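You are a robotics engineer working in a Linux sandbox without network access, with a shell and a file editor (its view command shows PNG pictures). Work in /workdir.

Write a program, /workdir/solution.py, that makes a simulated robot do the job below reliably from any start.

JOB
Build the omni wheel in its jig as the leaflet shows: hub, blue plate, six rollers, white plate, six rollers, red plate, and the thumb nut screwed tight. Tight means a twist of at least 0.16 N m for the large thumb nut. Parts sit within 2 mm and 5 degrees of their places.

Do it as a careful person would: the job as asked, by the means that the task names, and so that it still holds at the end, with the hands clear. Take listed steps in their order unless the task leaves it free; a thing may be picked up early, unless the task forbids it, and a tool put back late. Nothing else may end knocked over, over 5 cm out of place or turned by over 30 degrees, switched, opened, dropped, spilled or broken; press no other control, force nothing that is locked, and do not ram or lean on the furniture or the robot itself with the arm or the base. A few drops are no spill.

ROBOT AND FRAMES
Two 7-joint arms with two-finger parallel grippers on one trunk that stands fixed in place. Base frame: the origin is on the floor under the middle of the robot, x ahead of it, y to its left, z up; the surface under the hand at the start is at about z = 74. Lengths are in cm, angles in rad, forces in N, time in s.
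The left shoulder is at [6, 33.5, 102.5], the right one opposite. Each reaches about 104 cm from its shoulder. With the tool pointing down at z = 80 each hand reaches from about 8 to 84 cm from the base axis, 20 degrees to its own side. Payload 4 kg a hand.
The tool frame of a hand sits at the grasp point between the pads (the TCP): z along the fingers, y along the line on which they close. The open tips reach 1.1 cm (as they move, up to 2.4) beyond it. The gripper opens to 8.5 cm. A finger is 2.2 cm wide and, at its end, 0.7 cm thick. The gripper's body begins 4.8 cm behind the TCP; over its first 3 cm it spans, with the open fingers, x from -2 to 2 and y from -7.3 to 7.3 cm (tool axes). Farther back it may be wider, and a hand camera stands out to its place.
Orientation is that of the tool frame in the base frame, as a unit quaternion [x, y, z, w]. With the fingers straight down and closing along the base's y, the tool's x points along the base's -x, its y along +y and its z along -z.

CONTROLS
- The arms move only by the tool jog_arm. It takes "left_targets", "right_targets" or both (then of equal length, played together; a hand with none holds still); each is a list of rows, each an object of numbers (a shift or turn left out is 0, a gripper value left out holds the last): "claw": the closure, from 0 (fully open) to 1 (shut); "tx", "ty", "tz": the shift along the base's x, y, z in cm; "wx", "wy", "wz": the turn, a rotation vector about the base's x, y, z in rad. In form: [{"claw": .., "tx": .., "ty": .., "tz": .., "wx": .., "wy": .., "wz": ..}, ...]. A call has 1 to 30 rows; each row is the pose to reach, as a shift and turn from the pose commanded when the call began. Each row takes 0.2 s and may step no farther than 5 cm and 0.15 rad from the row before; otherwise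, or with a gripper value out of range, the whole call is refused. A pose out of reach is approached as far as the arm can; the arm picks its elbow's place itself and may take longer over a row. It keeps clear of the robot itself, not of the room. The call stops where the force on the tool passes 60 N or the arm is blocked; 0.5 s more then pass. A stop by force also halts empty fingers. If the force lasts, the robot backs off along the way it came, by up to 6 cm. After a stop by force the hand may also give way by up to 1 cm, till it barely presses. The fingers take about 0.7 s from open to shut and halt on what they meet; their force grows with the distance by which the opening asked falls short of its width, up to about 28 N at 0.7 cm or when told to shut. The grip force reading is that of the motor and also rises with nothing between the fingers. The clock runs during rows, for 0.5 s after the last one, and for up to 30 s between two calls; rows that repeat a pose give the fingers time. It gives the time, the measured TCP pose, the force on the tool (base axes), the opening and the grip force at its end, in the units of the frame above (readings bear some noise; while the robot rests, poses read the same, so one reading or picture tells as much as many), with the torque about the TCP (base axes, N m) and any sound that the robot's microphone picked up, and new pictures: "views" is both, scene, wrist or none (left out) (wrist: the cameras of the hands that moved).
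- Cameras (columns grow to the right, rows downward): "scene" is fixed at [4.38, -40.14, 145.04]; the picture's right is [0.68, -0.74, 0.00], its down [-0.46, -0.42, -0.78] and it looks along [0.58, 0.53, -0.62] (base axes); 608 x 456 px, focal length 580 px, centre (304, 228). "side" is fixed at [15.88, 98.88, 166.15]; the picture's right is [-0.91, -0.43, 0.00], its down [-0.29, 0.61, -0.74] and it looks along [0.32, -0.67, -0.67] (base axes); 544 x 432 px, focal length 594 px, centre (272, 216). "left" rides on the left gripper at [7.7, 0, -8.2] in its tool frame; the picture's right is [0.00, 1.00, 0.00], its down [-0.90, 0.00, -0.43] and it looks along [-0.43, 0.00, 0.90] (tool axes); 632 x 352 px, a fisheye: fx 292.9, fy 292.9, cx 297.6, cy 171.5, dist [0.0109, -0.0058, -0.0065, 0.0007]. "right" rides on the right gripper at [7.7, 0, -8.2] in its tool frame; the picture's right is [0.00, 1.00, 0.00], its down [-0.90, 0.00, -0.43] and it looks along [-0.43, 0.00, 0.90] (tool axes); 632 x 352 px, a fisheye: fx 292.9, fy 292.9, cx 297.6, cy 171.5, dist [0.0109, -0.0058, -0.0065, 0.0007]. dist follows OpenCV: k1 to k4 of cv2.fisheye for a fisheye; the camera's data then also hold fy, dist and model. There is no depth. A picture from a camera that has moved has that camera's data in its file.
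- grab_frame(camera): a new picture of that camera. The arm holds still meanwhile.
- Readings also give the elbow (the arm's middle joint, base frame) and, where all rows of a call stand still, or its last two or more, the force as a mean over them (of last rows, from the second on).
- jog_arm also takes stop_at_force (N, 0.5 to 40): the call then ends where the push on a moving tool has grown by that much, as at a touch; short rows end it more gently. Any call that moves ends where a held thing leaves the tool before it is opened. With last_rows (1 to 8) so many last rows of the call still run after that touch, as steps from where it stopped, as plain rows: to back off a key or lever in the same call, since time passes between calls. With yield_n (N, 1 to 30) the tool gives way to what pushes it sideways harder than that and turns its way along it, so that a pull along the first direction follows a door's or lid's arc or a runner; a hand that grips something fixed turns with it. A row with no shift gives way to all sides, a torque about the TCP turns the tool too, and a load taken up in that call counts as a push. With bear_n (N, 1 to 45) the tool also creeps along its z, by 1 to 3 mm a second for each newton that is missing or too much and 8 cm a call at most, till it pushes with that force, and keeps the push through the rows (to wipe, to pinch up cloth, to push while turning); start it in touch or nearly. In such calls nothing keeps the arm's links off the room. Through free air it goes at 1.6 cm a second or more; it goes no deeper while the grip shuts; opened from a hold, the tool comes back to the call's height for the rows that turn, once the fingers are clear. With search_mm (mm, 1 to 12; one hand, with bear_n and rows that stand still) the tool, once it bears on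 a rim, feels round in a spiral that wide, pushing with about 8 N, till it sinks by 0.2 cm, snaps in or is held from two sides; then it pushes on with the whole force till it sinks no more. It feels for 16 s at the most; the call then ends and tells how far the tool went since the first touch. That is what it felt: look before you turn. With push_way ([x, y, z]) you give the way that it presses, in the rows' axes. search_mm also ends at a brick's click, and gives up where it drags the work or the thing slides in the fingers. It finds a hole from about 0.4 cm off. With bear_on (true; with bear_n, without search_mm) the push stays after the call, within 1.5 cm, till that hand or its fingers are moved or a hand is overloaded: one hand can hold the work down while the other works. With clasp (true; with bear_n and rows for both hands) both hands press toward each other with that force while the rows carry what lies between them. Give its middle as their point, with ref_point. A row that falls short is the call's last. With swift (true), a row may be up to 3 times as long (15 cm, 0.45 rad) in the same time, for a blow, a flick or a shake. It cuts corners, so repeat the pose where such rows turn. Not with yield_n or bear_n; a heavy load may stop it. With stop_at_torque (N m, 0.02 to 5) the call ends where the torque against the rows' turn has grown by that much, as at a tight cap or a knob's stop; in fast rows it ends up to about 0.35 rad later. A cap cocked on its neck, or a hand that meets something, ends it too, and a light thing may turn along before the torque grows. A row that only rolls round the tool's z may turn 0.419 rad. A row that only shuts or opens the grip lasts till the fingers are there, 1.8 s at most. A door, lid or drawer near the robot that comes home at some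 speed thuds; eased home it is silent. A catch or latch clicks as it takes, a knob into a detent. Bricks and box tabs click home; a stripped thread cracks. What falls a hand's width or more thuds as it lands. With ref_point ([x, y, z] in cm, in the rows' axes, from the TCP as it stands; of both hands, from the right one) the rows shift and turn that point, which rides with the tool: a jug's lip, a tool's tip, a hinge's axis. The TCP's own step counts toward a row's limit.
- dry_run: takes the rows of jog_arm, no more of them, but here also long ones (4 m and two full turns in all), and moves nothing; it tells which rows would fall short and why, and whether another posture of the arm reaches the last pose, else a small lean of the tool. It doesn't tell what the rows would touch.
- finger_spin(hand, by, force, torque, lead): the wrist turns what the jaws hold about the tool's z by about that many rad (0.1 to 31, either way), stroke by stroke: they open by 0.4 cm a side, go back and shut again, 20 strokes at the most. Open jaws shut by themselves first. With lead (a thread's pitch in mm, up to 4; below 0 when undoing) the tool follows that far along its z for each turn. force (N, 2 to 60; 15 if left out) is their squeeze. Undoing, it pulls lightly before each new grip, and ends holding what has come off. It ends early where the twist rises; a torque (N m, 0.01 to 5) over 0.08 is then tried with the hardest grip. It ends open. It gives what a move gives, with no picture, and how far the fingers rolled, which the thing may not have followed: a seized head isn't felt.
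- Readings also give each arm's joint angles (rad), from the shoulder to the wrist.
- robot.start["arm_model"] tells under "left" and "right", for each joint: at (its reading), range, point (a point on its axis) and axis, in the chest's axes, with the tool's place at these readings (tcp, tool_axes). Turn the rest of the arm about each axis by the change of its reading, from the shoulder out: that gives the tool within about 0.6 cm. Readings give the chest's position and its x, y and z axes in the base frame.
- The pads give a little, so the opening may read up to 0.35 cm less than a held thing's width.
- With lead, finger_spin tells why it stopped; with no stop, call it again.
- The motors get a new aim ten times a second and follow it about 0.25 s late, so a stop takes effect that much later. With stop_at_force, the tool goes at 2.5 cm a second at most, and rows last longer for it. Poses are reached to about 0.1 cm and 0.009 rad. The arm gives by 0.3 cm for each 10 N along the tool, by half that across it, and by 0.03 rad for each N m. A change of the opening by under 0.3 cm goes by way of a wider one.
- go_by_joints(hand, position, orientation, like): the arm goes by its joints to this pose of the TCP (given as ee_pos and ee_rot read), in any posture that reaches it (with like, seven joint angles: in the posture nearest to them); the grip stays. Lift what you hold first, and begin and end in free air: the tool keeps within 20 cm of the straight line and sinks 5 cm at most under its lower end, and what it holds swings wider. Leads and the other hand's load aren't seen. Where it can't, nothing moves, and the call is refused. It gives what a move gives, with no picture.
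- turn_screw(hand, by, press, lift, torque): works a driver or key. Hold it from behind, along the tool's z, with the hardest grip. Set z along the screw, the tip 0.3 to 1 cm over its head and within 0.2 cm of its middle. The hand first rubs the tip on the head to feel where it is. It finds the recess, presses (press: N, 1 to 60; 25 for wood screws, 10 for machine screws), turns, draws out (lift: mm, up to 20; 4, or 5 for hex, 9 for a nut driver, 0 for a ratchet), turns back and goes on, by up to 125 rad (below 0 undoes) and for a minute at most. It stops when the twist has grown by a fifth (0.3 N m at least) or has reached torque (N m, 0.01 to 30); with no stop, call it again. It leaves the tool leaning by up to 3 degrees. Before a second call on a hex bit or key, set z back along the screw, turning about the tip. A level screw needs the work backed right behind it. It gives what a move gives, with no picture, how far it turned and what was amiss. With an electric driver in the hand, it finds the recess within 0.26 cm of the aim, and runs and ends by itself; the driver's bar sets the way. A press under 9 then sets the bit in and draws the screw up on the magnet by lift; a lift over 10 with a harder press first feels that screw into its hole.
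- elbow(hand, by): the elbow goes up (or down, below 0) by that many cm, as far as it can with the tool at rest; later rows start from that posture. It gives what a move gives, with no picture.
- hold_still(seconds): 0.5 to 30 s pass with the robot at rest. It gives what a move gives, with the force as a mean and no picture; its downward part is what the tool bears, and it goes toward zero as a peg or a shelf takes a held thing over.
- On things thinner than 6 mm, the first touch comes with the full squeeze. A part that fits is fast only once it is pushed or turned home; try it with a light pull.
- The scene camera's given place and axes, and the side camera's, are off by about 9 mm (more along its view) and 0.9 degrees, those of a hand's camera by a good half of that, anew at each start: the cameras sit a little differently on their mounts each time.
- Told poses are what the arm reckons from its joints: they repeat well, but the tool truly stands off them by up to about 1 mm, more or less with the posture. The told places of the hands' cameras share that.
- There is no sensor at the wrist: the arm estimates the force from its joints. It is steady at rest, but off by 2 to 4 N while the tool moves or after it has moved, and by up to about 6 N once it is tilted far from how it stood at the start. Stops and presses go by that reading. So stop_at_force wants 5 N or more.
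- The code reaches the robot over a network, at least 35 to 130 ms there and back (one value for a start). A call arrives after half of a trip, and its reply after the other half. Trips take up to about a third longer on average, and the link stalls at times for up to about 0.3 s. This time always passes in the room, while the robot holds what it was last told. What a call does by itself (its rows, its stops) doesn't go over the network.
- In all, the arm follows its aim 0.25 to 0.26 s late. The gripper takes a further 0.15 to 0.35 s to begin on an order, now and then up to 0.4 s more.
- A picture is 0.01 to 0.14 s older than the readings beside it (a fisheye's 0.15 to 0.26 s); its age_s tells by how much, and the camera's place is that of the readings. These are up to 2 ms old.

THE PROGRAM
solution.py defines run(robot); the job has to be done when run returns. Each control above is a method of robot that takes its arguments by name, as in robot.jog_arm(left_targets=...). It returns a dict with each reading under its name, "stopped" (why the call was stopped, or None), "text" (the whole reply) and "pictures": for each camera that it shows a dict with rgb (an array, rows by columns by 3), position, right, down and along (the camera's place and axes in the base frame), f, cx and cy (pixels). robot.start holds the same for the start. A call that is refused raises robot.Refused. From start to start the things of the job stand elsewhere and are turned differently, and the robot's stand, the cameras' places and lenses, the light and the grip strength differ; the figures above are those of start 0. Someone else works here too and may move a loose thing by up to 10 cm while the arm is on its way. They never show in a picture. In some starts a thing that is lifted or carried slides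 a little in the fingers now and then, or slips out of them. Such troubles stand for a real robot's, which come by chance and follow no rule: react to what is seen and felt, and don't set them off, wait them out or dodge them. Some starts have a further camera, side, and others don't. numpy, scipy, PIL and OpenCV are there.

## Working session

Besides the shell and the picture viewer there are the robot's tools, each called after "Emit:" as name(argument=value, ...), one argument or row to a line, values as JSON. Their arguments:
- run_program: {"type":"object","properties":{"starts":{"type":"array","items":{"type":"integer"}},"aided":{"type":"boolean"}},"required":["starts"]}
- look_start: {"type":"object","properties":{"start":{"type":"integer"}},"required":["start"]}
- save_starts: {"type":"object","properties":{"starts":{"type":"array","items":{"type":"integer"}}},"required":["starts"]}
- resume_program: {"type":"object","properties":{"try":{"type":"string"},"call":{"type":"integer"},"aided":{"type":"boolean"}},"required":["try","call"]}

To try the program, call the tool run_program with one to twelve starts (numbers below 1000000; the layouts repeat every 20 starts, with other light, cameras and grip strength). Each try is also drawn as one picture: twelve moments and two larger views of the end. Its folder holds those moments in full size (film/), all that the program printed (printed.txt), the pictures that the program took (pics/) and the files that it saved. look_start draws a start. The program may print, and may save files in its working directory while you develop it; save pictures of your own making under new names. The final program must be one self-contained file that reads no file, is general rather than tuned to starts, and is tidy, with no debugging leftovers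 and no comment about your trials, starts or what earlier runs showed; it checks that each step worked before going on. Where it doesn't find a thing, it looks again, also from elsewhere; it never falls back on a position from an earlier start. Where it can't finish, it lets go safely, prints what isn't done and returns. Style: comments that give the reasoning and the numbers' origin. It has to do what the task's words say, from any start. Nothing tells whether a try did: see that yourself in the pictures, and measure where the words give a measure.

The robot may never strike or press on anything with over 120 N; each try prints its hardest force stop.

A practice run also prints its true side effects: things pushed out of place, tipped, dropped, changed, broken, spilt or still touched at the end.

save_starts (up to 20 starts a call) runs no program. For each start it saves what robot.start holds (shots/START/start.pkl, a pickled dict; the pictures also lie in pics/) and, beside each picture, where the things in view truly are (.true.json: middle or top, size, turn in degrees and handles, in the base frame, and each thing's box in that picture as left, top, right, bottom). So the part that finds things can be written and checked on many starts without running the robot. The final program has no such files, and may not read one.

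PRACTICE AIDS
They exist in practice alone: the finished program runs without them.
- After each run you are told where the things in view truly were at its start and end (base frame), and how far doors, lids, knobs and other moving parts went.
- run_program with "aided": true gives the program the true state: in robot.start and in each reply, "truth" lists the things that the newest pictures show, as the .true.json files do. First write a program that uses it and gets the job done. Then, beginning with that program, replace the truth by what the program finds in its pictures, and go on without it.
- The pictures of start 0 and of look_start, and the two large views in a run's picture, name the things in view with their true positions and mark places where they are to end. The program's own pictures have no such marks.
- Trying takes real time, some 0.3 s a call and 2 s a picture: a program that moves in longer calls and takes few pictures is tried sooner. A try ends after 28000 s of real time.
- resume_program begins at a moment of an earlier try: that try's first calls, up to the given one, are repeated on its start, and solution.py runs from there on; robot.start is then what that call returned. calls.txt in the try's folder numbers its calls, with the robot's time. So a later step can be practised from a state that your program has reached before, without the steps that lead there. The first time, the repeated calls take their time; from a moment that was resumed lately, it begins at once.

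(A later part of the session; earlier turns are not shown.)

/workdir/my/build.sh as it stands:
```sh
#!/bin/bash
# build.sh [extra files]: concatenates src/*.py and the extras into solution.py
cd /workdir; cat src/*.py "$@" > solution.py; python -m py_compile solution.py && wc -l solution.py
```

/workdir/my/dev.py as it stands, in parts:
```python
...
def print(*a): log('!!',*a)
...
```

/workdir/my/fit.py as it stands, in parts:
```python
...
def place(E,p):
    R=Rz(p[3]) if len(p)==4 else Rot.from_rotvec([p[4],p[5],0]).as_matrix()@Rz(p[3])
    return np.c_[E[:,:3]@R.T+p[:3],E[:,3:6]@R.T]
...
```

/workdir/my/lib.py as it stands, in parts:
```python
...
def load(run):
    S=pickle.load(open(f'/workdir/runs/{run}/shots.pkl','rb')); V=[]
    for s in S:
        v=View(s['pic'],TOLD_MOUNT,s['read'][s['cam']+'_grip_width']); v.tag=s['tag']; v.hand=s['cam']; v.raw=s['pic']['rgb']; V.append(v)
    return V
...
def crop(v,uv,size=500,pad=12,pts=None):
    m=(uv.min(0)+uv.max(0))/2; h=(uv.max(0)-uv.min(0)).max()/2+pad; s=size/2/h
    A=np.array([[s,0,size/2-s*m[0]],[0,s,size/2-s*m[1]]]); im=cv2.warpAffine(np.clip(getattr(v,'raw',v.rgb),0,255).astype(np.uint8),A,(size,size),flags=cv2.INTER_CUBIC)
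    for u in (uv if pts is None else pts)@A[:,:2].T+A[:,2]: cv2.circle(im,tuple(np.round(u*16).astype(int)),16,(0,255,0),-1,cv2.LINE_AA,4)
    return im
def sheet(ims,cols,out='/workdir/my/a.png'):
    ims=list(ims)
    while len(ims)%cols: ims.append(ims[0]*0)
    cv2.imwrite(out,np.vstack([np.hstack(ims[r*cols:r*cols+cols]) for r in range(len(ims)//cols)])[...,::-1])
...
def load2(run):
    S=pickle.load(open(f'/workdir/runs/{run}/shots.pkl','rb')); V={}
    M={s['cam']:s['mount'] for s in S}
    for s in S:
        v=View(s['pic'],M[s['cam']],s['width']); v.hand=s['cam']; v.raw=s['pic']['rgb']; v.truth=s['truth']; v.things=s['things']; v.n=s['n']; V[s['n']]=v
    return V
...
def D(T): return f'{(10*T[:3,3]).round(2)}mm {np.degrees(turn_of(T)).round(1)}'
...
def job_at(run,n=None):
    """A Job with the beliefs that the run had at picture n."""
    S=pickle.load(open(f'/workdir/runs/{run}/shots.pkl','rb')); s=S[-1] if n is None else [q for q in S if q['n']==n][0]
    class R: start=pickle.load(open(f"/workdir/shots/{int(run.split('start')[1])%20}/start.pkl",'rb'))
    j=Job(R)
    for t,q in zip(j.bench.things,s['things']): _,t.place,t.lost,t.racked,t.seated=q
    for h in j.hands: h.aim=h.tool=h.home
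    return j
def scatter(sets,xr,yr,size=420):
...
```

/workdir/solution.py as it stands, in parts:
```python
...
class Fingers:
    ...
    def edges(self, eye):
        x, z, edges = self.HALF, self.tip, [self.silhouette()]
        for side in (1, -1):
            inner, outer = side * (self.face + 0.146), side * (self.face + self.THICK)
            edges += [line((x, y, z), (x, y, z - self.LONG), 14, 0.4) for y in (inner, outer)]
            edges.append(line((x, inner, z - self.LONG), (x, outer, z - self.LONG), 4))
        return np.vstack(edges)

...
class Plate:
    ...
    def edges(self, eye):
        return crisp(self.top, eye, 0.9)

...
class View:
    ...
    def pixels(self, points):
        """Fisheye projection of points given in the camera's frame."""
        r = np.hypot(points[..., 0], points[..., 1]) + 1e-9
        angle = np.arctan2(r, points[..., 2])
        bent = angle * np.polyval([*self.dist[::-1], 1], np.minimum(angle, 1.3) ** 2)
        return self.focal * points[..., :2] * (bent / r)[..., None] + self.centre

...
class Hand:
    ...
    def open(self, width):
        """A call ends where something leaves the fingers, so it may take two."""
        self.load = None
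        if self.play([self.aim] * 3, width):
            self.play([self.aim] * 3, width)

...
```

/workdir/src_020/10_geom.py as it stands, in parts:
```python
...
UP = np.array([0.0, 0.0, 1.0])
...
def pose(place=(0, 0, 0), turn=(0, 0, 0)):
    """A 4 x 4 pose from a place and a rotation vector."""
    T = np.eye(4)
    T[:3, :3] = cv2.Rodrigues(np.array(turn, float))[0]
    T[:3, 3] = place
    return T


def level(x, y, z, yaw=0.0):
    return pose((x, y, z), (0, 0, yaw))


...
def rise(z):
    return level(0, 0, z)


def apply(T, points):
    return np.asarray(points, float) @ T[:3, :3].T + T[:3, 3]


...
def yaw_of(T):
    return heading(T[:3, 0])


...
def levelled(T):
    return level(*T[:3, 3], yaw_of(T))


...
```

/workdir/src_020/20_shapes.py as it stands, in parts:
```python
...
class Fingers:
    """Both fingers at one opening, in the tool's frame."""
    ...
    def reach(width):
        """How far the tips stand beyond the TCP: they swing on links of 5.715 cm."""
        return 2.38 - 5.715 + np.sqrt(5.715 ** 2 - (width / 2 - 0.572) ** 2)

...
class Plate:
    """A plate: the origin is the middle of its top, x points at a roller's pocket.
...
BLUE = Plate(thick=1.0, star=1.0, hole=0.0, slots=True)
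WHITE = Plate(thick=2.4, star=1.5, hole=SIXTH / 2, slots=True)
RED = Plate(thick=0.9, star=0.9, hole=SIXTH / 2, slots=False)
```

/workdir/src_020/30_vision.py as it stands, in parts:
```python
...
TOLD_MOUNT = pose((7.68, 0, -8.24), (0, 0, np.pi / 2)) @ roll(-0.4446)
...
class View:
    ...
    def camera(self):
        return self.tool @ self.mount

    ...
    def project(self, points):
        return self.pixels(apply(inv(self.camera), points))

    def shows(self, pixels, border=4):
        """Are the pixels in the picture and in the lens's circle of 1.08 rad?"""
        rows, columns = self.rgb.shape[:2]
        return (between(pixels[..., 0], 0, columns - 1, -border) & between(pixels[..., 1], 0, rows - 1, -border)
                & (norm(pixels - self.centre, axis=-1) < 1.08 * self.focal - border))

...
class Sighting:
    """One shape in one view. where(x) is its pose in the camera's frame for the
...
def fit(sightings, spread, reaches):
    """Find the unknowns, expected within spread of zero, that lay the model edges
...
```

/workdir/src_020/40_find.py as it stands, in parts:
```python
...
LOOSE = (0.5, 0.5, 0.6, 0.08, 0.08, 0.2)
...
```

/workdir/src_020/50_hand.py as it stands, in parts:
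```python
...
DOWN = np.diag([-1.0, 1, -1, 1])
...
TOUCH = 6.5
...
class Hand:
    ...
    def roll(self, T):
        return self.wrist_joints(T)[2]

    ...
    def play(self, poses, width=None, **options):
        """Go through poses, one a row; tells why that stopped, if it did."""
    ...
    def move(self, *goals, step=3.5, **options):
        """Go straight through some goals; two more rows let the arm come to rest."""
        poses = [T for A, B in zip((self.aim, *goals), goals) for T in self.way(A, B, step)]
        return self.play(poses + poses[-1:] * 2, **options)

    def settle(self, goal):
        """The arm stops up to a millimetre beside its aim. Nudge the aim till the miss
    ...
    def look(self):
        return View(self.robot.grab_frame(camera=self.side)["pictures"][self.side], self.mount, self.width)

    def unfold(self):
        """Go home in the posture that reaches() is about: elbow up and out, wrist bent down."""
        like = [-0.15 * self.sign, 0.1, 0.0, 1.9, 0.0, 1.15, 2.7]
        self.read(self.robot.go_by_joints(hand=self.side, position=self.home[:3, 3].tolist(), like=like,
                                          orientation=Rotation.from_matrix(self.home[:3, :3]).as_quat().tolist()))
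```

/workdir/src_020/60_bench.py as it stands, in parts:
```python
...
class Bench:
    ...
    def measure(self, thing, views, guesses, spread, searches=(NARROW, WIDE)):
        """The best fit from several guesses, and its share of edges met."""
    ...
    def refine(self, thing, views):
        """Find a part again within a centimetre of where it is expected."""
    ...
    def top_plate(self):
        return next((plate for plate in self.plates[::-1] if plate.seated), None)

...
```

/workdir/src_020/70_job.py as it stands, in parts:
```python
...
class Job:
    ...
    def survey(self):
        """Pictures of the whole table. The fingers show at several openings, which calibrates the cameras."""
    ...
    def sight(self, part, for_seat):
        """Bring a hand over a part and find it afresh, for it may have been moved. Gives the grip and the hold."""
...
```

```bash
cd /workdir && cp final_candidate_1.py solution.py; cat > my/tq2.py <<'E'
import sys
from lib import *
o=pickle.load(open(f'/workdir/runs/{sys.argv[1]}/tq.pkl','rb')); ims=[]
for k,M in o.items():
    a=np.unwrap(M[:,0]); a-=a[0]; z=-M[:,3]; base=z[a>a[-1]*0.75].mean(); z=z-base
    w=9 if len(z)<150 else 21; s=np.convolve(z,np.ones(w)/w,'same')
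    print(k,'base %.2f sd %.2f peak %.2f'%(base,z[a>a[-1]*0.75].std(),s.max()))
    im=scatter([(a,z,(255,0,0)),(a,s,(0,0,255))],(0,1.25),(-0.15,0.6),size=320); cv2.putText(im,k,(150,20),0,.5,(0,0,0)); ims.append(im)
sheet(ims,5)
E
cd my && python tq2.py 022_start105
```

```text
as left base 0.09 sd 0.06 peak 0.15
0:0.22 base 0.17 sd 0.03 peak 0.21
1:0.22 base 0.15 sd 0.03 peak 0.35
2:0.3 base 0.17 sd 0.03 peak 0.22
3:0.3 base 0.19 sd 0.02 peak 0.21
4:0.4 base 0.08 sd 0.04 peak 0.32
5:0.4 base -0.03 sd 0.05 peak 0.66
6:0.6 base 0.13 sd 0.06 peak 0.33
7:1.5 base 0.10 sd 0.03 peak 0.45
```

View /workdir/my/a.png

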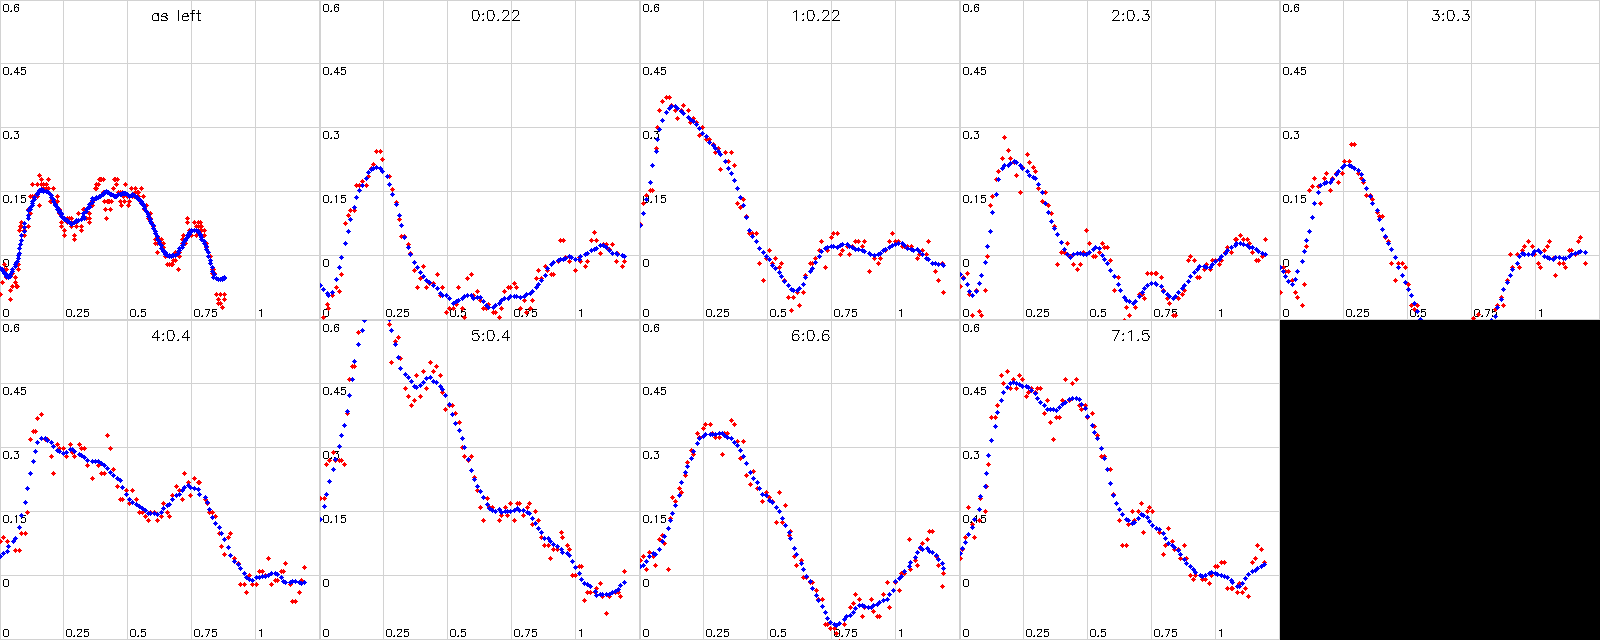

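```bash
cd /workdir && grep -l "strokes slip" runs/*/log.txt | head; cat > my/k1.py <<'E'
import sys
from lib import *
for run in sys.argv[1:]:
    V=load2(run)
    for h in ('left','right'):
        W=[v for v in V.values() if v.hand==h]; M=W[0].mount
        own=[v for v in W if v.n<=17]
        print(run,h,'used',D(inv(TOLD_MOUNT)@M))
        for name,vs in (('survey',own),('all',W[:40])):
            S=[Sighting(v,v.fingers,lambda x:inv(M@pose(x[:3],x[3:]))) for v in vs]
            x,sh=fit(S,[.5]*3+[.05]*3,(3,2,1.5,1.5,1.5))
            print('   free',name,D(inv(TOLD_MOUNT)@M@pose(x[:3],x[3:])),round(sh,2))
E
cd my && python k1.py 021_start113 021_start105 021_start107 021_start109 021_start114 021_start117
```

```text
021_start113 left used [ 1.16  6.38 -2.59]mm [ 0.4 -0.2 -0.1]
   free survey [ 1.21  6.47 -2.6 ]mm [ 0.4 -0.2 -0.1] 0.95
   free all [ 1.34  6.48 -2.54]mm [ 0.4 -0.3 -0. ] 0.87
021_start113 right used [-3.29  1.25  8.95]mm [ 0.3  0.1 -0.1]
   free survey [-3.32  1.35  8.93]mm [ 0.4  0.2 -0.1] 0.91
   free all [-3.29  1.16  9.15]mm [ 0.2  0.2 -0. ] 0.67
021_start105 left used [ 1.96  1.44 -2.79]mm [ 0.  -0.3  0. ]
   free survey [ 2.08  1.44 -2.79]mm [ 0.  -0.4  0. ] 0.93
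   free all [ 1.94  1.24 -2.8 ]mm [-0.1 -0.3  0. ] 0.84
021_start105 right used [-0.1  -1.65  0.15]mm [ 0.2 -0.3 -0.2]
   free survey [-0.03 -1.58  0.13]mm [ 0.2 -0.4 -0.2] 0.95
   free all [ 0.03 -2.23  0.04]mm [-0.1 -0.4 -0.2] 0.72
021_start107 left used [ -1.53  -1.12 -10.76]mm [-0.1  0.  -0.3]
   free survey [ -1.55  -1.14 -10.75]mm [-0.1  0.  -0.3] 0.95
   free all [ -1.54  -1.29 -10.81]mm [-0.2  0.  -0.3] 0.86
021_start107 right used [-1.85 -1.9  -3.78]mm [-0.1 -0.4 -0.3]
   free survey [-1.74 -1.95 -3.77]mm [-0.1 -0.5 -0.3] 0.95
   free all [-1.8  -2.18 -3.54]mm [-0.2 -0.4 -0.3] 0.69
021_start109 left used [-2.01 -5.38 -2.65]mm [ 0.5 -0.1 -0.2]
   free survey [-2.02 -5.26 -2.69]mm [ 0.6 -0.1 -0.2] 0.91
   free all [-2.06 -5.37 -2.62]mm [ 0.5 -0.1 -0.2] 0.85
021_start109 right used [-5.9   4.14 -8.3 ]mm [-0.1 -0.7  0. ]
   free survey [-5.68  4.12 -8.31]mm [-0.1 -0.8  0. ] 0.94
   free all [-5.62  3.68 -8.25]mm [-0.3 -0.8  0. ] 0.69
021_start114 left used [-4.88 -0.3   3.04]mm [ 0.7 -0.3 -0. ]
   free survey [-4.83 -0.13  2.99]mm [ 0.8 -0.3 -0. ] 0.94
   free all [-5.03 -0.19  2.92]mm [ 0.8 -0.2 -0. ] 0.85
021_start114 right used [-1.44  0.37  5.03]mm [0.4 0.7 0.4]
   free survey [-1.61  0.58  4.98]mm [0.5 0.8 0.4] 0.92
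   free all [-1.51  0.12  5.16]mm [0.2 0.8 0.4] 0.66
021_start117 left used [ 6.26 -1.39 15.66]mm [-0.4 -0.7 -0.1]
   free survey [ 6.34 -1.44 15.69]mm [-0.4 -0.7 -0.1] 0.94
   free all [ 6.27 -1.5  15.68]mm [-0.4 -0.7 -0.1] 0.88
021_start117 right used [-3.64 -3.08  5.73]mm [ 0.2 -0.4 -0.2]
   free survey [-3.56 -2.98  5.7 ]mm [ 0.3 -0.4 -0.2] 0.94
   free all [-3.6  -3.11  5.72]mm [ 0.2 -0.4 -0.2] 0.68
```

```bash
cd /workdir && cat > my/k2.py <<'E'
import sys
from lib import *
NM={'blue plate':('lower plate',BLUE),'white plate':('middle plate',WHITE),'red plate':('upper plate',RED)}
run,h=sys.argv[1:3]
V=load2(run)
for v in V.values():
    if v.hand!=h or not v.truth: continue
    j=job_at(run,max(v.n,19) if v.n>17 else min(n for n in V if n>17)); b=j.bench
    for t in b.plates:
        q=[q for q in v.truth if q['name']==NM[t.name][0]]
        if not q or t.place is None: continue
        c=np.array(q[0]['centre'])+(0,0,t.shape.thick/2)
        if norm(c-t.place[:3,3])>1 or not v.shows(v.project(c),40) or norm(c-v.camera[:3,3])>42: continue
        if t.seated and t is not b.top_plate(): continue
        T,sh=b.measure(t,[v],[levelled(t.place)],LOOSE)
        if sh<.75: continue
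        R=v.tool[:3,:3].T
        print(v.n,t.name[:4],round(sh,2),'at',apply(inv(v.tool),c).round(0),'yaw',round(yaw_of(v.tool@DOWN),1),'err tool',(10*R@(T[:3,3]-c)).round(1),'up',np.degrees(R@T[:3,2]-R@UP)[:2].round(1))
E
cd my && python k2.py 021_start113 left; python k2.py 021_start105 left
```

```text
11 whit 0.83 at [-15. -12.  24.] yaw 0.5 err tool [ 2.5  0.1 -0.8] up [-0.3 -0.2]
13 whit 0.97 at [ 5.  2. 24.] yaw 0.4 err tool [ 1.7  0.3 -1.1] up [-0.6  0.5]
13 red  0.86 at [ -2. -16.  25.] yaw 0.4 err tool [ 1.5 -0.2  0.2] up [-0.1 -0.4]
15 blue 0.91 at [ 5. 14. 25.] yaw -0.0 err tool [ 1.9 -0.4 -1. ] up [-0.1 -0.2]
15 red  0.85 at [-8. 15. 25.] yaw -0.0 err tool [ 2.  -0.4 -1. ] up [-0.7  0.2]
19 blue 0.97 at [-8.  7.  9.] yaw 0.6 err tool [ 1.6 -0.7 -0.3] up [0. 0.]
21 blue 0.83 at [-8. 14.  6.] yaw 0.6 err tool [ 1.4 -0.3 -0.6] up [ 0.1 -0.2]
43 blue 0.97 at [-4.  7.  8.] yaw 1.1 err tool [ 1.3 -0.5  0.2] up [ 0.  -0.2]
43 red  0.95 at [-11.  -4.   8.] yaw 1.1 err tool [ 1.6 -0.8 -0.2] up [-0.1 -0.1]
45 blue 0.99 at [-0. -0.  5.] yaw 1.1 err tool [ 1.5 -0.8 -0. ] up [-0.1  0. ]
45 red  0.9 at [ -7. -11.   5.] yaw 1.1 err tool [ 1.6 -1.2 -0.1] up [-0.1 -0.1]
77 blue 1.0 at [-0.  0. 15.] yaw 0.1 err tool [0.9 0.  0.2] up [ 0.1 -0. ]
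77 whit 0.97 at [-1. 14. 14.] yaw 0.1 err tool [ 1.4  0.2 -0.1] up [ 0.1 -0.2]
77 red  0.92 at [-13.  -1.  15.] yaw 0.1 err tool [ 1.  -0.3  0.4] up [0.1 0.1]
79 blue 0.98 at [-0. -0. 15.] yaw 2.2 err tool [ 2.4 -1.1  0.1] up [0.3 0.1]
79 whit 0.96 at [-12.  -8.  14.] yaw 2.2 err tool [ 2.9 -0.6 -0.8] up [-0.3  0. ]
79 red  0.99 at [  7. -11.  15.] yaw 2.2 err tool [ 2.4 -0.4 -0.7] up [-0.1 -0.4]
81 blue 0.97 at [-0.  0. 15.] yaw -2.0 err tool [ 2.5  0.5 -0.2] up [-0.3 -0.2]
81 red  0.98 at [ 6. 12. 15.] yaw -2.0 err tool [ 1.8  0.3 -1. ] up [-0.3 -0. ]
83 blue 0.97 at [-0. -7.  8.] yaw -2.1 err tool [ 2.1  0.4 -0. ] up [-0.1  0. ]
83 red  0.99 at [6. 4. 8.] yaw -2.1 err tool [ 1.7  0.2 -1.3] up [-0.5  0.1]
85 blue 0.99 at [-0.  0.  5.] yaw -2.1 err tool [ 2.   0.7 -0.3] up [-0.3 -0.1]
85 red  0.98 at [ 6. 11.  5.] yaw -2.1 err tool [ 1.4  0.6 -1.1] up [-0.3 -0.1]
117 blue 0.93 at [-0. -0.  1.] yaw -2.1 err tool [2.1 0.  0.3] up [ 0.1 -0. ]
124 blue 0.96 at [-0. -0.  5.] yaw -2.1 err tool [ 1.6  0.7 -0. ] up [-0.1 -0.2]
216 whit 0.99 at [-0. -7.  8.] yaw 0.5 err tool [ 1.6 -0.1 -0. ] up [ 0.1 -0.1]
216 red  0.88 at [ -5. -25.   9.] yaw 0.5 err tool [ 2.  -0.  -0.2] up [-0.1 -0.3]
218 whit 0.99 at [-0.  0.  5.] yaw 0.5 err tool [ 1.5 -0.1 -0.3] up [-0.1 -0.1]
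218 red  0.94 at [ -5. -18.   6.] yaw 0.5 err tool [ 1.9 -0.  -0.4] up [ 0.  -0.3]
256 whit 0.99 at [-0.  0. 14.] yaw 0.3 err tool [ 1.1  0.3 -0.1] up [-0.5  0. ]
256 red  0.93 at [ -8. -17.  15.] yaw 0.3 err tool [ 2.6  0.5 -0.6] up [-0.  -0.6]
258 whit 0.99 at [-0. -0. 14.] yaw 2.4 err tool [ 1.8 -0.9 -0.5] up [-0.4  0.2]
260 whit 0.97 at [-0. -0. 14.] yaw -1.8 err tool [ 2.8  0.2 -0.2] up [-0.5  0.2]
260 red  0.93 at [-11.  16.  15.] yaw -1.8 err tool [ 1.9 -0.7 -0.2] up [-0.4 -0.2]
262 whit 0.98 at [-4.  7.  7.] yaw -1.5 err tool [2.3 0.1 0. ] up [-0.2  0. ]
264 whit 1.0 at [-0.  0.  4.] yaw -1.5 err tool [ 2.1  0.3 -0.5] up [-0.2 -0. ]
289 whit 0.94 at [-0. -0.  1.] yaw -2.6 err tool [ 2.1  0.2 -0.1] up [-0.3 -0.3]
305 whit 0.97 at [-0. -0.  4.] yaw -2.6 err tool [ 2.6  0.3 -0. ] up [-0.2 -0.1]
388 red  0.98 at [-0. -7.  8.] yaw 0.6 err tool [ 2.1 -0.2 -0. ] up [-0.  -0.2]
390 red  0.98 at [-0.  0.  5.] yaw 0.6 err tool [ 1.5 -0.5 -0.5] up [-0.2 -0.1]
416 red  0.97 at [-0.  0.  1.] yaw 0.5 err tool [ 0.9 -1.   0.3] up [-0.3 -0.8]
432 red  0.95 at [-0. -0.  5.] yaw 0.5 err tool [ 0.8 -0.3 -0.6] up [-0.  -0.1]
440 red  0.93 at [-0. -0.  5.] yaw 2.6 err tool [ 2.6 -1.1 -0.9] up [-0.3 -0. ]
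450 red  0.93 at [-0.  0.  7.] yaw 0.4 err tool [ 0.9 -0.5 -0.4] up [-0.1  0. ]
455 red  0.94 at [-0.  0.  3.] yaw 2.3 err tool [ 2.2 -0.7 -0.9] up [-0.2  0. ]
459 red  0.98 at [-0.  0.  3.] yaw 2.3 err tool [ 2.3 -0.7 -0.9] up [-0.3 -0. ]
463 red  0.97 at [-0.  0.  3.] yaw 2.6 err tool [ 2.5 -0.9 -0.6] up [-0.2 -0. ]
465 red  0.91 at [-0. -0. 12.] yaw -2.3 err tool [ 2.8  0.3 -0.9] up [-0.5 -0.4]
467 red  0.89 at [-0.  0. 12.] yaw 1.8 err tool [ 1.8 -1.2 -0.5] up [-0.4 -0. ]
469 red  0.89 at [ 0.  0. 12.] yaw -0.3 err tool [ 0.7  0.4 -0.5] up [-0.2 -0.1]
475 red  0.97 at [-0.  0.  3.] yaw 2.6 err tool [ 2.6 -0.9 -0.7] up [-0.3  0. ]
479 red  0.97 at [-0.  0.  3.] yaw 2.6 err tool [ 2.7 -0.6 -0.8] up [-0.3 -0.1]
481 red  0.98 at [-0.  0.  7.] yaw 2.6 err tool [ 2.5 -0.7 -1. ] up [-0.3  0. ]
487 red  0.96 at [-0.  0.  7.] yaw 2.6 err tool [ 2.5 -0.4 -0.7] up [-0.2 -0.1]
525 red  0.97 at [-0.  0.  7.] yaw 2.6 err tool [ 2.6 -0.9 -1. ] up [-0.2 -0. ]
531 red  0.97 at [-0. -0.  7.] yaw 2.6 err tool [ 2.6 -0.2 -0.7] up [-0.2 -0. ]
11 blue 0.81 at [ -6. -13.  25.] yaw 0.5 err tool [1.3 0.3 0.3] up [-0.2 -0.2]
11 whit 0.89 at [-13.  -2.  24.] yaw 0.5 err tool [ 1.2 -0.1 -0.6] up [-0.5 -0. ]
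13 whit 0.95 at [ 8. 11. 24.] yaw 0.4 err tool [0.4 0.7 0.4] up [-0.6 -0.5]
13 red  0.95 at [ 2. -7. 25.] yaw 0.4 err tool [ 1.  1. -0.] up [-0.6 -0.3]
15 red  0.9 at [-0. 21. 25.] yaw -0.0 err tool [1.6 1.3 0.2] up [-0.   0.3]
19 blue 0.91 at [ 5. 21.  9.] yaw 0.6 err tool [ 0.3  0.5 -0.4] up [-0.1 -0.2]
19 red  0.98 at [-6. 14.  9.] yaw 0.6 err tool [ 0.3  0.5 -0.3] up [-0.4 -0. ]
21 red  0.93 at [-6. 21.  6.] yaw 0.6 err tool [ 0.3  0.3 -0.4] up [-0.4 -0.1]
25 red  0.95 at [-3. 19.  5.] yaw -0.0 err tool [-0.   0.8 -0.4] up [-0.2 -0.1]
37 red  0.95 at [-3. 19.  7.] yaw -0.0 err tool [ 0.3  0.7 -0. ] up [-0.3 -0.1]
39 blue 0.98 at [-0. -7.  8.] yaw 1.0 err tool [ 0.6 -0.1  0.3] up [-0.1 -0.1]
39 whit 0.92 at [-12.  -0.   7.] yaw 1.0 err tool [ 0.2 -0.9  0.2] up [-0.2 -0.3]
39 red  0.94 at [ -7. -18.   8.] yaw 1.0 err tool [0.3 0.1 0.3] up [-0.2 -0.3]
41 blue 0.97 at [-0. -0.  5.] yaw 1.0 err tool [ 0.2 -0.1  0.1] up [-0.2 -0.1]
41 red  0.95 at [ -7. -11.   5.] yaw 1.0 err tool [-0.3 -0.3  0.4] up [-0.2 -0.1]
78 blue 0.99 at [ 0. -0. 15.] yaw 0.2 err tool [0.7 0.2 0.1] up [-0.4  0. ]
78 whit 0.97 at [-3. 13. 14.] yaw 0.2 err tool [0.  0.2 0.1] up [-0.1 -0.2]
78 red  0.93 at [-13.  -3.  15.] yaw 0.2 err tool [0.6 0.5 0.7] up [-0.3 -0. ]
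80 blue 0.97 at [ 0.  0. 15.] yaw 2.3 err tool [ 0.5 -0.7  0. ] up [0.  0.2]
80 whit 0.97 at [-10.  -9.  14.] yaw 2.3 err tool [ 1.  -1.  -0.1] up [-0.1 -0.3]
82 blue 0.98 at [-0.  0. 15.] yaw -1.9 err tool [ 1.7 -0.5  0.1] up [-0.2 -0.1]
82 red  0.99 at [ 3. 13. 15.] yaw -1.9 err tool [ 1.8 -0.6 -0.7] up [-0.5  0.1]
84 blue 0.96 at [-0. -7.  8.] yaw -2.1 err tool [ 1.  -0.6  0.2] up [-0.2  0.2]
84 red  0.99 at [6. 5. 8.] yaw -2.1 err tool [ 1.1 -0.8 -0.9] up [-0.7  0.1]
86 blue 0.98 at [-0.  0.  5.] yaw -2.1 err tool [ 1.  -0.3 -0.2] up [-0.4  0.1]
86 red  0.98 at [ 6. 12.  5.] yaw -2.1 err tool [ 1.  -0.5 -0.9] up [-0.4 -0. ]
115 blue 0.94 at [-0.  0.  1.] yaw -2.1 err tool [ 0.4 -0.2 -0.3] up [-0.6  0.1]
125 blue 0.94 at [-0.  0.  5.] yaw -2.1 err tool [ 0.3 -0.8  0.1] up [-0.4  0. ]
196 blue 0.94 at [0. 5. 4.] yaw 2.1 err tool [-0.3  0.2  0.1] up [-0.2 -0.2]
209 blue 0.9 at [0. 5. 6.] yaw 2.1 err tool [-0.4  0.   0.3] up [-0.3 -0.3]
215 blue 0.89 at [0. 5. 4.] yaw 3.1 err tool [-0.2 -0.6 -0. ] up [-0.3 -0.2]
215 red  0.99 at [  3. -14.   4.] yaw 3.1 err tool [ 0.1 -1.3 -0.6] up [-0.1  0.1]
220 blue 0.94 at [0. 5. 6.] yaw -3.1 err tool [-0.1 -0.7  0.1] up [-0.2 -0.3]
220 red  1.0 at [  4. -14.   6.] yaw -3.1 err tool [ 0.2 -1.3 -0.2] up [-0.1  0.1]
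222 whit 0.99 at [-4. -7.  8.] yaw -2.6 err tool [ 0.8 -0.8  0.9] up [-0.1  0.2]
222 red  0.98 at [ 1. 11.  9.] yaw -2.6 err tool [ 0.4 -1.3  0.3] up [-0.3  0.1]
224 whit 0.98 at [0. 0. 5.] yaw -2.6 err tool [ 0.8 -0.5 -0.1] up [-0.3  0.1]
224 red  0.97 at [ 5. 18.  6.] yaw -2.6 err tool [ 0.1 -0.7 -0.1] up [-0.4 -0.1]
242 whit 0.96 at [-0.  0.  1.] yaw 2.6 err tool [ 0.5 -0.  -0.1] up [-0.  -0.1]
242 red  0.94 at [ -7. -18.   7.] yaw 2.6 err tool [-0.4 -1.  -0. ] up [0. 0.]
249 whit 0.93 at [ 0. -0.  4.] yaw 2.6 err tool [-0.1  0.4  0.5] up [-0.2 -0. ]
249 red  0.96 at [ -7. -18.   7.] yaw 2.6 err tool [-0.4 -0.9  0.4] up [-0. -0.]
324 whit 0.92 at [0. 5. 4.] yaw 2.6 err tool [-0.1  0.3 -0. ] up [-0.1 -0. ]
324 red  0.97 at [ -6. -13.   7.] yaw 2.6 err tool [-0.3 -1.   0. ] up [ 0.  -0.1]
331 whit 0.94 at [0. 5. 6.] yaw 2.6 err tool [-0.2  0.2  0.2] up [-0.  -0.2]
331 red  0.96 at [ -6. -13.   9.] yaw 2.6 err tool [-0.2 -1.1  0. ] up [0.2 0. ]
337 whit 0.96 at [-0.  5.  4.] yaw 1.6 err tool [0.6 0.5 0.2] up [-0.1 -0.2]
347 whit 0.98 at [-0.  5.  6.] yaw 1.6 err tool [0.6 0.4 0.3] up [-0.1 -0.3]
349 red  0.98 at [-4. -7.  8.] yaw 1.6 err tool [-0.4 -0.3  0.1] up [-0.2 -0.1]
351 red  0.98 at [ 0. -0.  5.] yaw 1.5 err tool [-0.3  0.5 -0.5] up [-0.3 -0.1]
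365 red  0.95 at [0. 0. 1.] yaw 1.6 err tool [ 0.2 -0.6  0.3] up [-0.2  0. ]
371 red  0.94 at [ 0. -0.  5.] yaw 1.6 err tool [ 0.6  0.3 -0.2] up [-0.1 -0.1]
391 red  0.93 at [ 0. -0.  5.] yaw 2.6 err tool [ 0.2  0.6 -0.5] up [-0.3 -0. ]
397 red  0.97 at [-0.  0.  7.] yaw 0.4 err tool [ 0.3  0.  -0.2] up [-0.5 -0. ]
402 red  0.95 at [-0.  0.  3.] yaw 2.4 err tool [-0.  -0.4 -0.6] up [-0.3 -0.1]
406 red  0.97 at [-0. -0.  3.] yaw 2.4 err tool [-0.1 -0.3 -0.2] up [-0.3 -0.1]
410 red  0.98 at [-0.  0.  3.] yaw 2.4 err tool [-0.1 -0.7 -0.4] up [-0.3 -0.1]
414 red  0.97 at [0. 0. 3.] yaw 2.7 err tool [ 0.3 -0.3 -0.8] up [-0.4 -0. ]
416 red  0.99 at [ 0. -0.  7.] yaw 2.7 err tool [ 0.1 -0.4 -0.7] up [-0.3 -0.1]
422 red  0.99 at [0. 0. 7.] yaw 2.8 err tool [ 0.3 -0.5 -0.2] up [-0.3 -0.1]
460 red  0.99 at [0. 0. 7.] yaw 2.7 err tool [ 0.1 -0.1 -0.6] up [-0.3 -0.1]
466 red  0.99 at [ 0. -0.  7.] yaw 2.7 err tool [ 0.1 -0.2 -0.3] up [-0.3 -0.1]
```

```bash
cd /workdir && cat > my/nt.py <<'E'

# ---- development only: map the window in which the fingers enter the notches
def run(robot):
    j=Job(robot); b=j.bench
    for h in j.hands: h.unfold()
    j.survey()
    for part in b.plates:
        grip,hold=j.sight(part,False); h=j.hand; hover,opening=h.aim,h.width
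        h.move(grip@rise(-2.5),grip,step=0.45,stop_at_force=TOUCH)
        inside=2*Plate.STEP-0.5; dip=Fingers.reach(2*Plate.NOTCH)-Fingers.reach(inside); out=[]
        for x in (0,.04,-.04,.08,-.08,.12,-.12,.16,-.16,0):
            h.move(grip@level(x,0,dip),step=0.3,stop_at_force=TOUCH); h.settle(h.aim); a=inv(grip)@h.tool
            h.play([h.aim]*3,inside); c=inv(grip)@h.tool
            out.append('x%.1f y%.1f yaw%.2f > x%.1f y%.1f yaw%.2f w%.2f'%(*(10*a[:2,3]),np.degrees(yaw_of(a)),*(10*c[:2,3]),np.degrees(yaw_of(c)),h.width))
            h.open(opening)
        h.move(hover,step=1.5); before=part.place; b.refine(part,[h.look()]); d=inv(before)@part.place
        print(part.name,h.side,'roll %.1f'%h.roll(grip),'moved',(10*d[:2,3]).round(1),'%.2f'%np.degrees(yaw_of(d))); print('\n'.join(out))
E
my/build.sh my/nt.py
```

```text
1805 solution.py
```

Emit:
run_program(
  starts=[113,105],
  aided=true,
)

```text
start 113: the program ran to its end; ended at 300 s after 230 calls; force stops 0; side effects: none; picture: runs/023_start113/film.png
truly, at the start (base frame, cm): hex hub middle [59.8, 5.9, 77.6], turned -173.0 degrees; lower plate middle [57.2, 21.9, 76.5], turned -88.0 degrees; roller middle [63.7, -28.2, 76.2], turned 160.0 degrees; roller middle [59.4, -26.6, 76.2], turned 160.0 degrees; roller middle [55.1, -25.0, 76.2], turned 160.0 degrees; roller middle [50.8, -23.4, 76.2], turned 160.0 degrees; roller middle [65.8, -22.6, 76.2], turned 160.0 degrees; roller middle [61.5, -21.0, 76.2], turned 160.0 degrees; middle plate middle [56.8, 35.5, 77.2], turned -88.0 degrees; roller middle [57.1, -19.4, 76.2], turned 160.0 degrees; roller middle [52.8, -17.8, 76.2], turned 160.0 degrees; roller middle [67.9, -16.9, 76.2], turned 160.0 degrees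; roller middle [63.5, -15.3, 76.2], turned 160.0 degrees; roller middle [59.2, -13.7, 76.2], turned 160.0 degrees; roller middle [54.9, -12.1, 76.2], turned 160.0 degrees; upper plate middle [70.2, 22.3, 76.4], turned -88.0 degrees
truly, at the end (base frame, cm): hex hub middle [59.8, 5.9, 77.6], turned -173.0 degrees; lower plate middle [57.3, 21.9, 76.5], turned -87.0 degrees; roller middle [63.7, -28.2, 76.2], turned 160.0 degrees; roller middle [59.4, -26.6, 76.2], turned 160.0 degrees; roller middle [55.1, -25.0, 76.2], turned 160.0 degrees; roller middle [50.8, -23.4, 76.2], turned 160.0 degrees; roller middle [65.8, -22.6, 76.2], turned 160.0 degrees; roller middle [61.5, -21.0, 76.2], turned 160.0 degrees; middle plate middle [56.8, 35.5, 77.2], turned -88.0 degrees; roller middle [57.1, -19.4, 76.2], turned 160.0 degrees; roller middle [52.8, -17.8, 76.2], turned 160.0 degrees; roller middle [67.9, -16.9, 76.2], turned 160.0 degrees; roller middle [63.5, -15.3, 76.2], turned 160.0 degrees; roller middle [59.2, -13.7, 76.2], turned 160.0 degrees; roller middle [54.9, -12.1, 76.2], turned 160.0 degrees; upper plate middle [70.3, 22.3, 76.4], turned -88.0 degrees
blue plate left roll 0.3 moved [ 1.1 -1. ] 1.64
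x-0.2 y-0.0 yaw0.25 > x-0.1 y0.1 yaw0.25 w7.92
x0.6 y0.5 yaw0.25 > x0.6 y0.6 yaw0.25 w7.92
x-0.2 y0.1 yaw0.25 > x-0.2 y-0.0 yaw0.25 w7.92
x1.2 y0.1 yaw0.25 > x1.5 y-0.4 yaw0.25 w7.92
x-0.5 y0.1 yaw0.25 > x-0.5 y0.1 yaw0.25 w7.92
x1.3 y-0.2 yaw0.25 > x1.3 y-0.2 yaw0.25 w7.92
x-1.4 y0.2 yaw0.25 > x-1.5 y-0.4 yaw0.25 w7.43
x1.8 y-0.1 yaw0.25 > x1.9 y0.0 yaw0.25 w7.96
x-1.5 y0.2 yaw0.25 > x-1.4 y-0.1 yaw0.25 w7.43
x0.1 y-0.3 yaw0.25 > x0.0 y-0.2 yaw0.25 w7.96
white plate left roll 0.5 moved [ 0.2 -0.3] -0.07
x0.1 y-0.0 yaw-0.07 > x0.2 y0.2 yaw-0.07 w7.92
x0.5 y-0.0 yaw-0.07 > x0.5 y-0.0 yaw-0.07 w7.92
x-0.0 y0.0 yaw-0.07 > x-0.5 y0.3 yaw-0.07 w7.92
x0.6 y-0.2 yaw-0.07 > x0.7 y-0.4 yaw-0.07 w7.92
x-0.8 y0.3 yaw-0.07 > x-0.9 y0.4 yaw-0.07 w7.92
x1.1 y-0.1 yaw-0.07 > x1.0 y0.0 yaw-0.07 w7.92
x-1.3 y0.2 yaw-0.07 > x-1.8 y-0.9 yaw-0.07 w7.43
x1.9 y0.3 yaw-0.07 > x1.6 y0.5 yaw-0.07 w7.92
x-1.6 y-0.0 yaw-0.07 > x-1.7 y0.0 yaw-0.07 w7.92
x-0.3 y0.1 yaw-0.07 > x-0.5 y-0.0 yaw-0.07 w7.92
red plate left roll 0.7 moved [1.6 0.2] -0.10
x0.0 y-0.1 yaw-0.04 > x-0.0 y-0.0 yaw-0.04 w7.92
x-0.0 y-0.3 yaw-0.04 > x0.3 y-0.4 yaw-0.04 w7.92
x-0.5 y-0.3 yaw-0.04 > x-0.5 y-0.3 yaw-0.04 w7.92
x0.8 y-0.2 yaw-0.04 > x0.7 y-0.1 yaw-0.04 w7.92
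x-0.5 y-0.2 yaw-0.04 > x-1.2 y0.5 yaw0.07 w7.92
x1.5 y-0.1 yaw0.07 > x1.4 y0.0 yaw0.07 w7.92
x-1.2 y-0.2 yaw0.07 > x-1.3 y-0.1 yaw0.07 w7.92
x1.4 y0.1 yaw0.07 > x1.4 y-0.1 yaw0.07 w7.92
x-1.5 y-0.3 yaw0.07 > x-1.5 y-0.3 yaw0.07 w7.92
x-0.1 y0.1 yaw0.07 > x-0.1 y0.1 yaw0.07 w7.92

start 105: the program ran to its end; ended at 305 s after 265 calls; force stops 0; side effects: none; picture: runs/023_start105/film.png
truly, at the start (base frame, cm): hex hub middle [70.0, 8.6, 77.2], turned 63.0 degrees; lower plate middle [49.8, 29.4, 76.5], turned -92.0 degrees; roller middle [61.2, -18.0, 76.2], turned -168.0 degrees; roller middle [56.7, -19.0, 76.2], turned -168.0 degrees; roller middle [52.2, -19.9, 76.2], turned -168.0 degrees; roller middle [47.7, -20.9, 76.2], turned -168.0 degrees; roller middle [59.9, -12.1, 76.2], turned -168.0 degrees; roller middle [55.4, -13.1, 76.2], turned -168.0 degrees; middle plate middle [50.1, 43.0, 77.2], turned -92.0 degrees; roller middle [50.9, -14.1, 76.2], turned -168.0 degrees; roller middle [46.4, -15.1, 76.2], turned -168.0 degrees; roller middle [58.6, -6.3, 76.2], turned -168.0 degrees; roller middle [54.1, -7.2, 76.2], turned -168.0 degrees; roller middle [49.6, -8.2, 76.2], turned -168.0 degrees; roller middle [45.1, -9.2, 76.2], turned -168.0 degrees; upper plate middle [62.8, 29.0, 76.4], turned -92.0 degrees
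truly, at the end (base frame, cm): hex hub middle [70.0, 8.6, 77.2], turned 63.0 degrees; lower plate middle [49.9, 29.3, 76.5], turned -92.0 degrees; roller middle [61.2, -18.0, 76.2], turned -168.0 degrees; roller middle [56.7, -19.0, 76.2], turned -168.0 degrees; roller middle [52.2, -19.9, 76.2], turned -168.0 degrees; roller middle [47.7, -20.9, 76.2], turned -168.0 degrees; roller middle [59.9, -12.1, 76.2], turned -168.0 degrees; roller middle [55.4, -13.1, 76.2], turned -168.0 degrees; middle plate middle [50.3, 43.0, 77.2], turned -92.0 degrees; roller middle [50.9, -14.1, 76.2], turned -168.0 degrees; roller middle [46.4, -15.1, 76.2], turned -168.0 degrees; roller middle [58.6, -6.3, 76.2], turned -168.0 degrees; roller middle [54.1, -7.2, 76.2], turned -168.0 degrees; roller middle [49.6, -8.2, 76.2], turned -168.0 degrees; roller middle [45.1, -9.2, 76.2], turned -168.0 degrees; upper plate middle [62.9, 29.0, 76.4], turned -91.0 degrees
blue plate left roll 1.1 moved [ 1.2 -1.2] -0.88
x-0.1 y-0.3 yaw0.05 > x-0.1 y-0.3 yaw0.05 w7.49
x0.6 y0.1 yaw0.05 > x0.3 y-0.1 yaw-0.46 w7.92
x-0.5 y-0.1 yaw0.05 > x-0.5 y-0.1 yaw0.05 w7.44
x0.3 y0.0 yaw0.05 > x0.4 y0.1 yaw0.05 w7.92
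x-0.7 y-0.3 yaw0.05 > x-1.3 y-0.8 yaw-0.21 w7.51
x0.9 y0.2 yaw0.05 > x0.9 y0.0 yaw0.05 w7.92
x-1.0 y-0.4 yaw0.05 > x-1.4 y0.1 yaw0.05 w7.49
x1.7 y-0.2 yaw0.05 > x1.6 y-0.3 yaw0.05 w7.92
x-1.8 y-0.2 yaw0.05 > x-1.8 y-1.1 yaw-0.05 w7.51
x0.1 y-0.2 yaw-0.05 > x0.1 y0.1 yaw-0.05 w7.44
white plate left roll 1.3 moved [ 1.  -1.7] -0.83
x-0.2 y-0.2 yaw-0.03 > x0.2 y0.7 yaw-0.03 w7.49
x0.1 y0.2 yaw-0.03 > x0.2 y0.2 yaw-0.03 w7.49
x-0.4 y-0.1 yaw-0.03 > x-0.4 y-0.1 yaw-0.03 w7.49
x1.0 y-0.1 yaw-0.03 > x1.0 y0.2 yaw-0.03 w7.49
x-0.6 y-0.1 yaw-0.03 > x-0.7 y-0.5 yaw0.13 w7.56
x1.1 y0.0 yaw0.13 > x1.2 y0.1 yaw0.13 w7.92
x-1.0 y0.1 yaw0.13 > x-0.8 y-0.8 yaw0.13 w7.49
x1.8 y-0.3 yaw0.13 > x1.7 y-0.3 yaw0.13 w7.92
x-1.5 y-0.7 yaw0.13 > x-1.5 y-0.6 yaw0.13 w7.92
x0.2 y0.2 yaw0.13 > x0.3 y0.3 yaw0.13 w7.44
red plate left roll 1.6 moved [ 1.7 -0.8] 0.70
x0.1 y0.2 yaw0.13 > x0.1 y0.3 yaw0.13 w7.44
x0.5 y-0.3 yaw0.13 > x0.4 y-0.2 yaw0.13 w7.44
x-0.5 y0.0 yaw0.13 > x-0.3 y0.0 yaw0.13 w7.92
x0.9 y-0.4 yaw0.13 > x0.8 y-0.3 yaw0.13 w7.49
x-0.8 y0.3 yaw0.13 > x-0.8 y0.4 yaw0.13 w7.92
x1.2 y0.4 yaw0.13 > x1.4 y-0.1 yaw0.13 w7.49
x-1.4 y0.1 yaw0.13 > x-1.4 y0.2 yaw-0.03 w7.92
x1.6 y-0.6 yaw0.05 > x1.4 y-1.1 yaw0.05 w7.51
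x-1.6 y-0.4 yaw0.13 > x-1.6 y-0.4 yaw0.13 w7.92
x0.1 y-0.3 yaw0.13 > x0.2 y0.2 yaw0.13 w7.49
```

```bash
cd /workdir && cp final_candidate_1.py solution.py; cat > my/k3.py <<'E'
from lib import *
ims=[]
for run in ('021_start113','021_start105'):
    V=load2(run)
    for n in (13,15):
        v=V[n]; E=v.fingers.edges(None); E=E[E[:,1]>0]
        uv=v.pixels(apply(inv(v.mount),E[:,:3])); v.raw=255*(np.array(v.raw)/255.)**0.6
        ims.append(crop(v,uv,400))
V=load2('021_start113')
for n,name in ((117,0),(289,1),(416,2)):
    v=V[n]; b=job_at('021_start113',n).bench; t=b.plates[name]
    T,sh=b.measure(t,[v],[t.place],LOOSE); print(n,D(inv(v.tool)@t.place),D(inv(v.tool)@T),sh)
for n in (25,117,416,440): ims.append(cv2.resize(np.array(V[n].raw)[80:330,170:420],(400,400),interpolation=cv2.INTER_CUBIC))
sheet(ims,4)
E
cd my; python k3.py
```

```text
117 [-0.37 -0.25 10.2 ]mm [ 127.2 -127.3    0.1] [ 0.15 -0.06 10.27]mm [ 127.2 -127.3   -0.2] 0.9276595744680851
289 [-0.54 -0.25  6.01]mm [ 127.1 -127.4   -0.1] [ 0.13 -0.11  6.15]mm [ 126.8 -127.    -0.1] 0.9437751004016064
416 [ 0.28  0.54 13.13]mm [-127.2  127.2   -0.1] [-0.06 -0.03 12.78]mm [ 126.7 -126.8    0.3] 0.9705882352941176
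```

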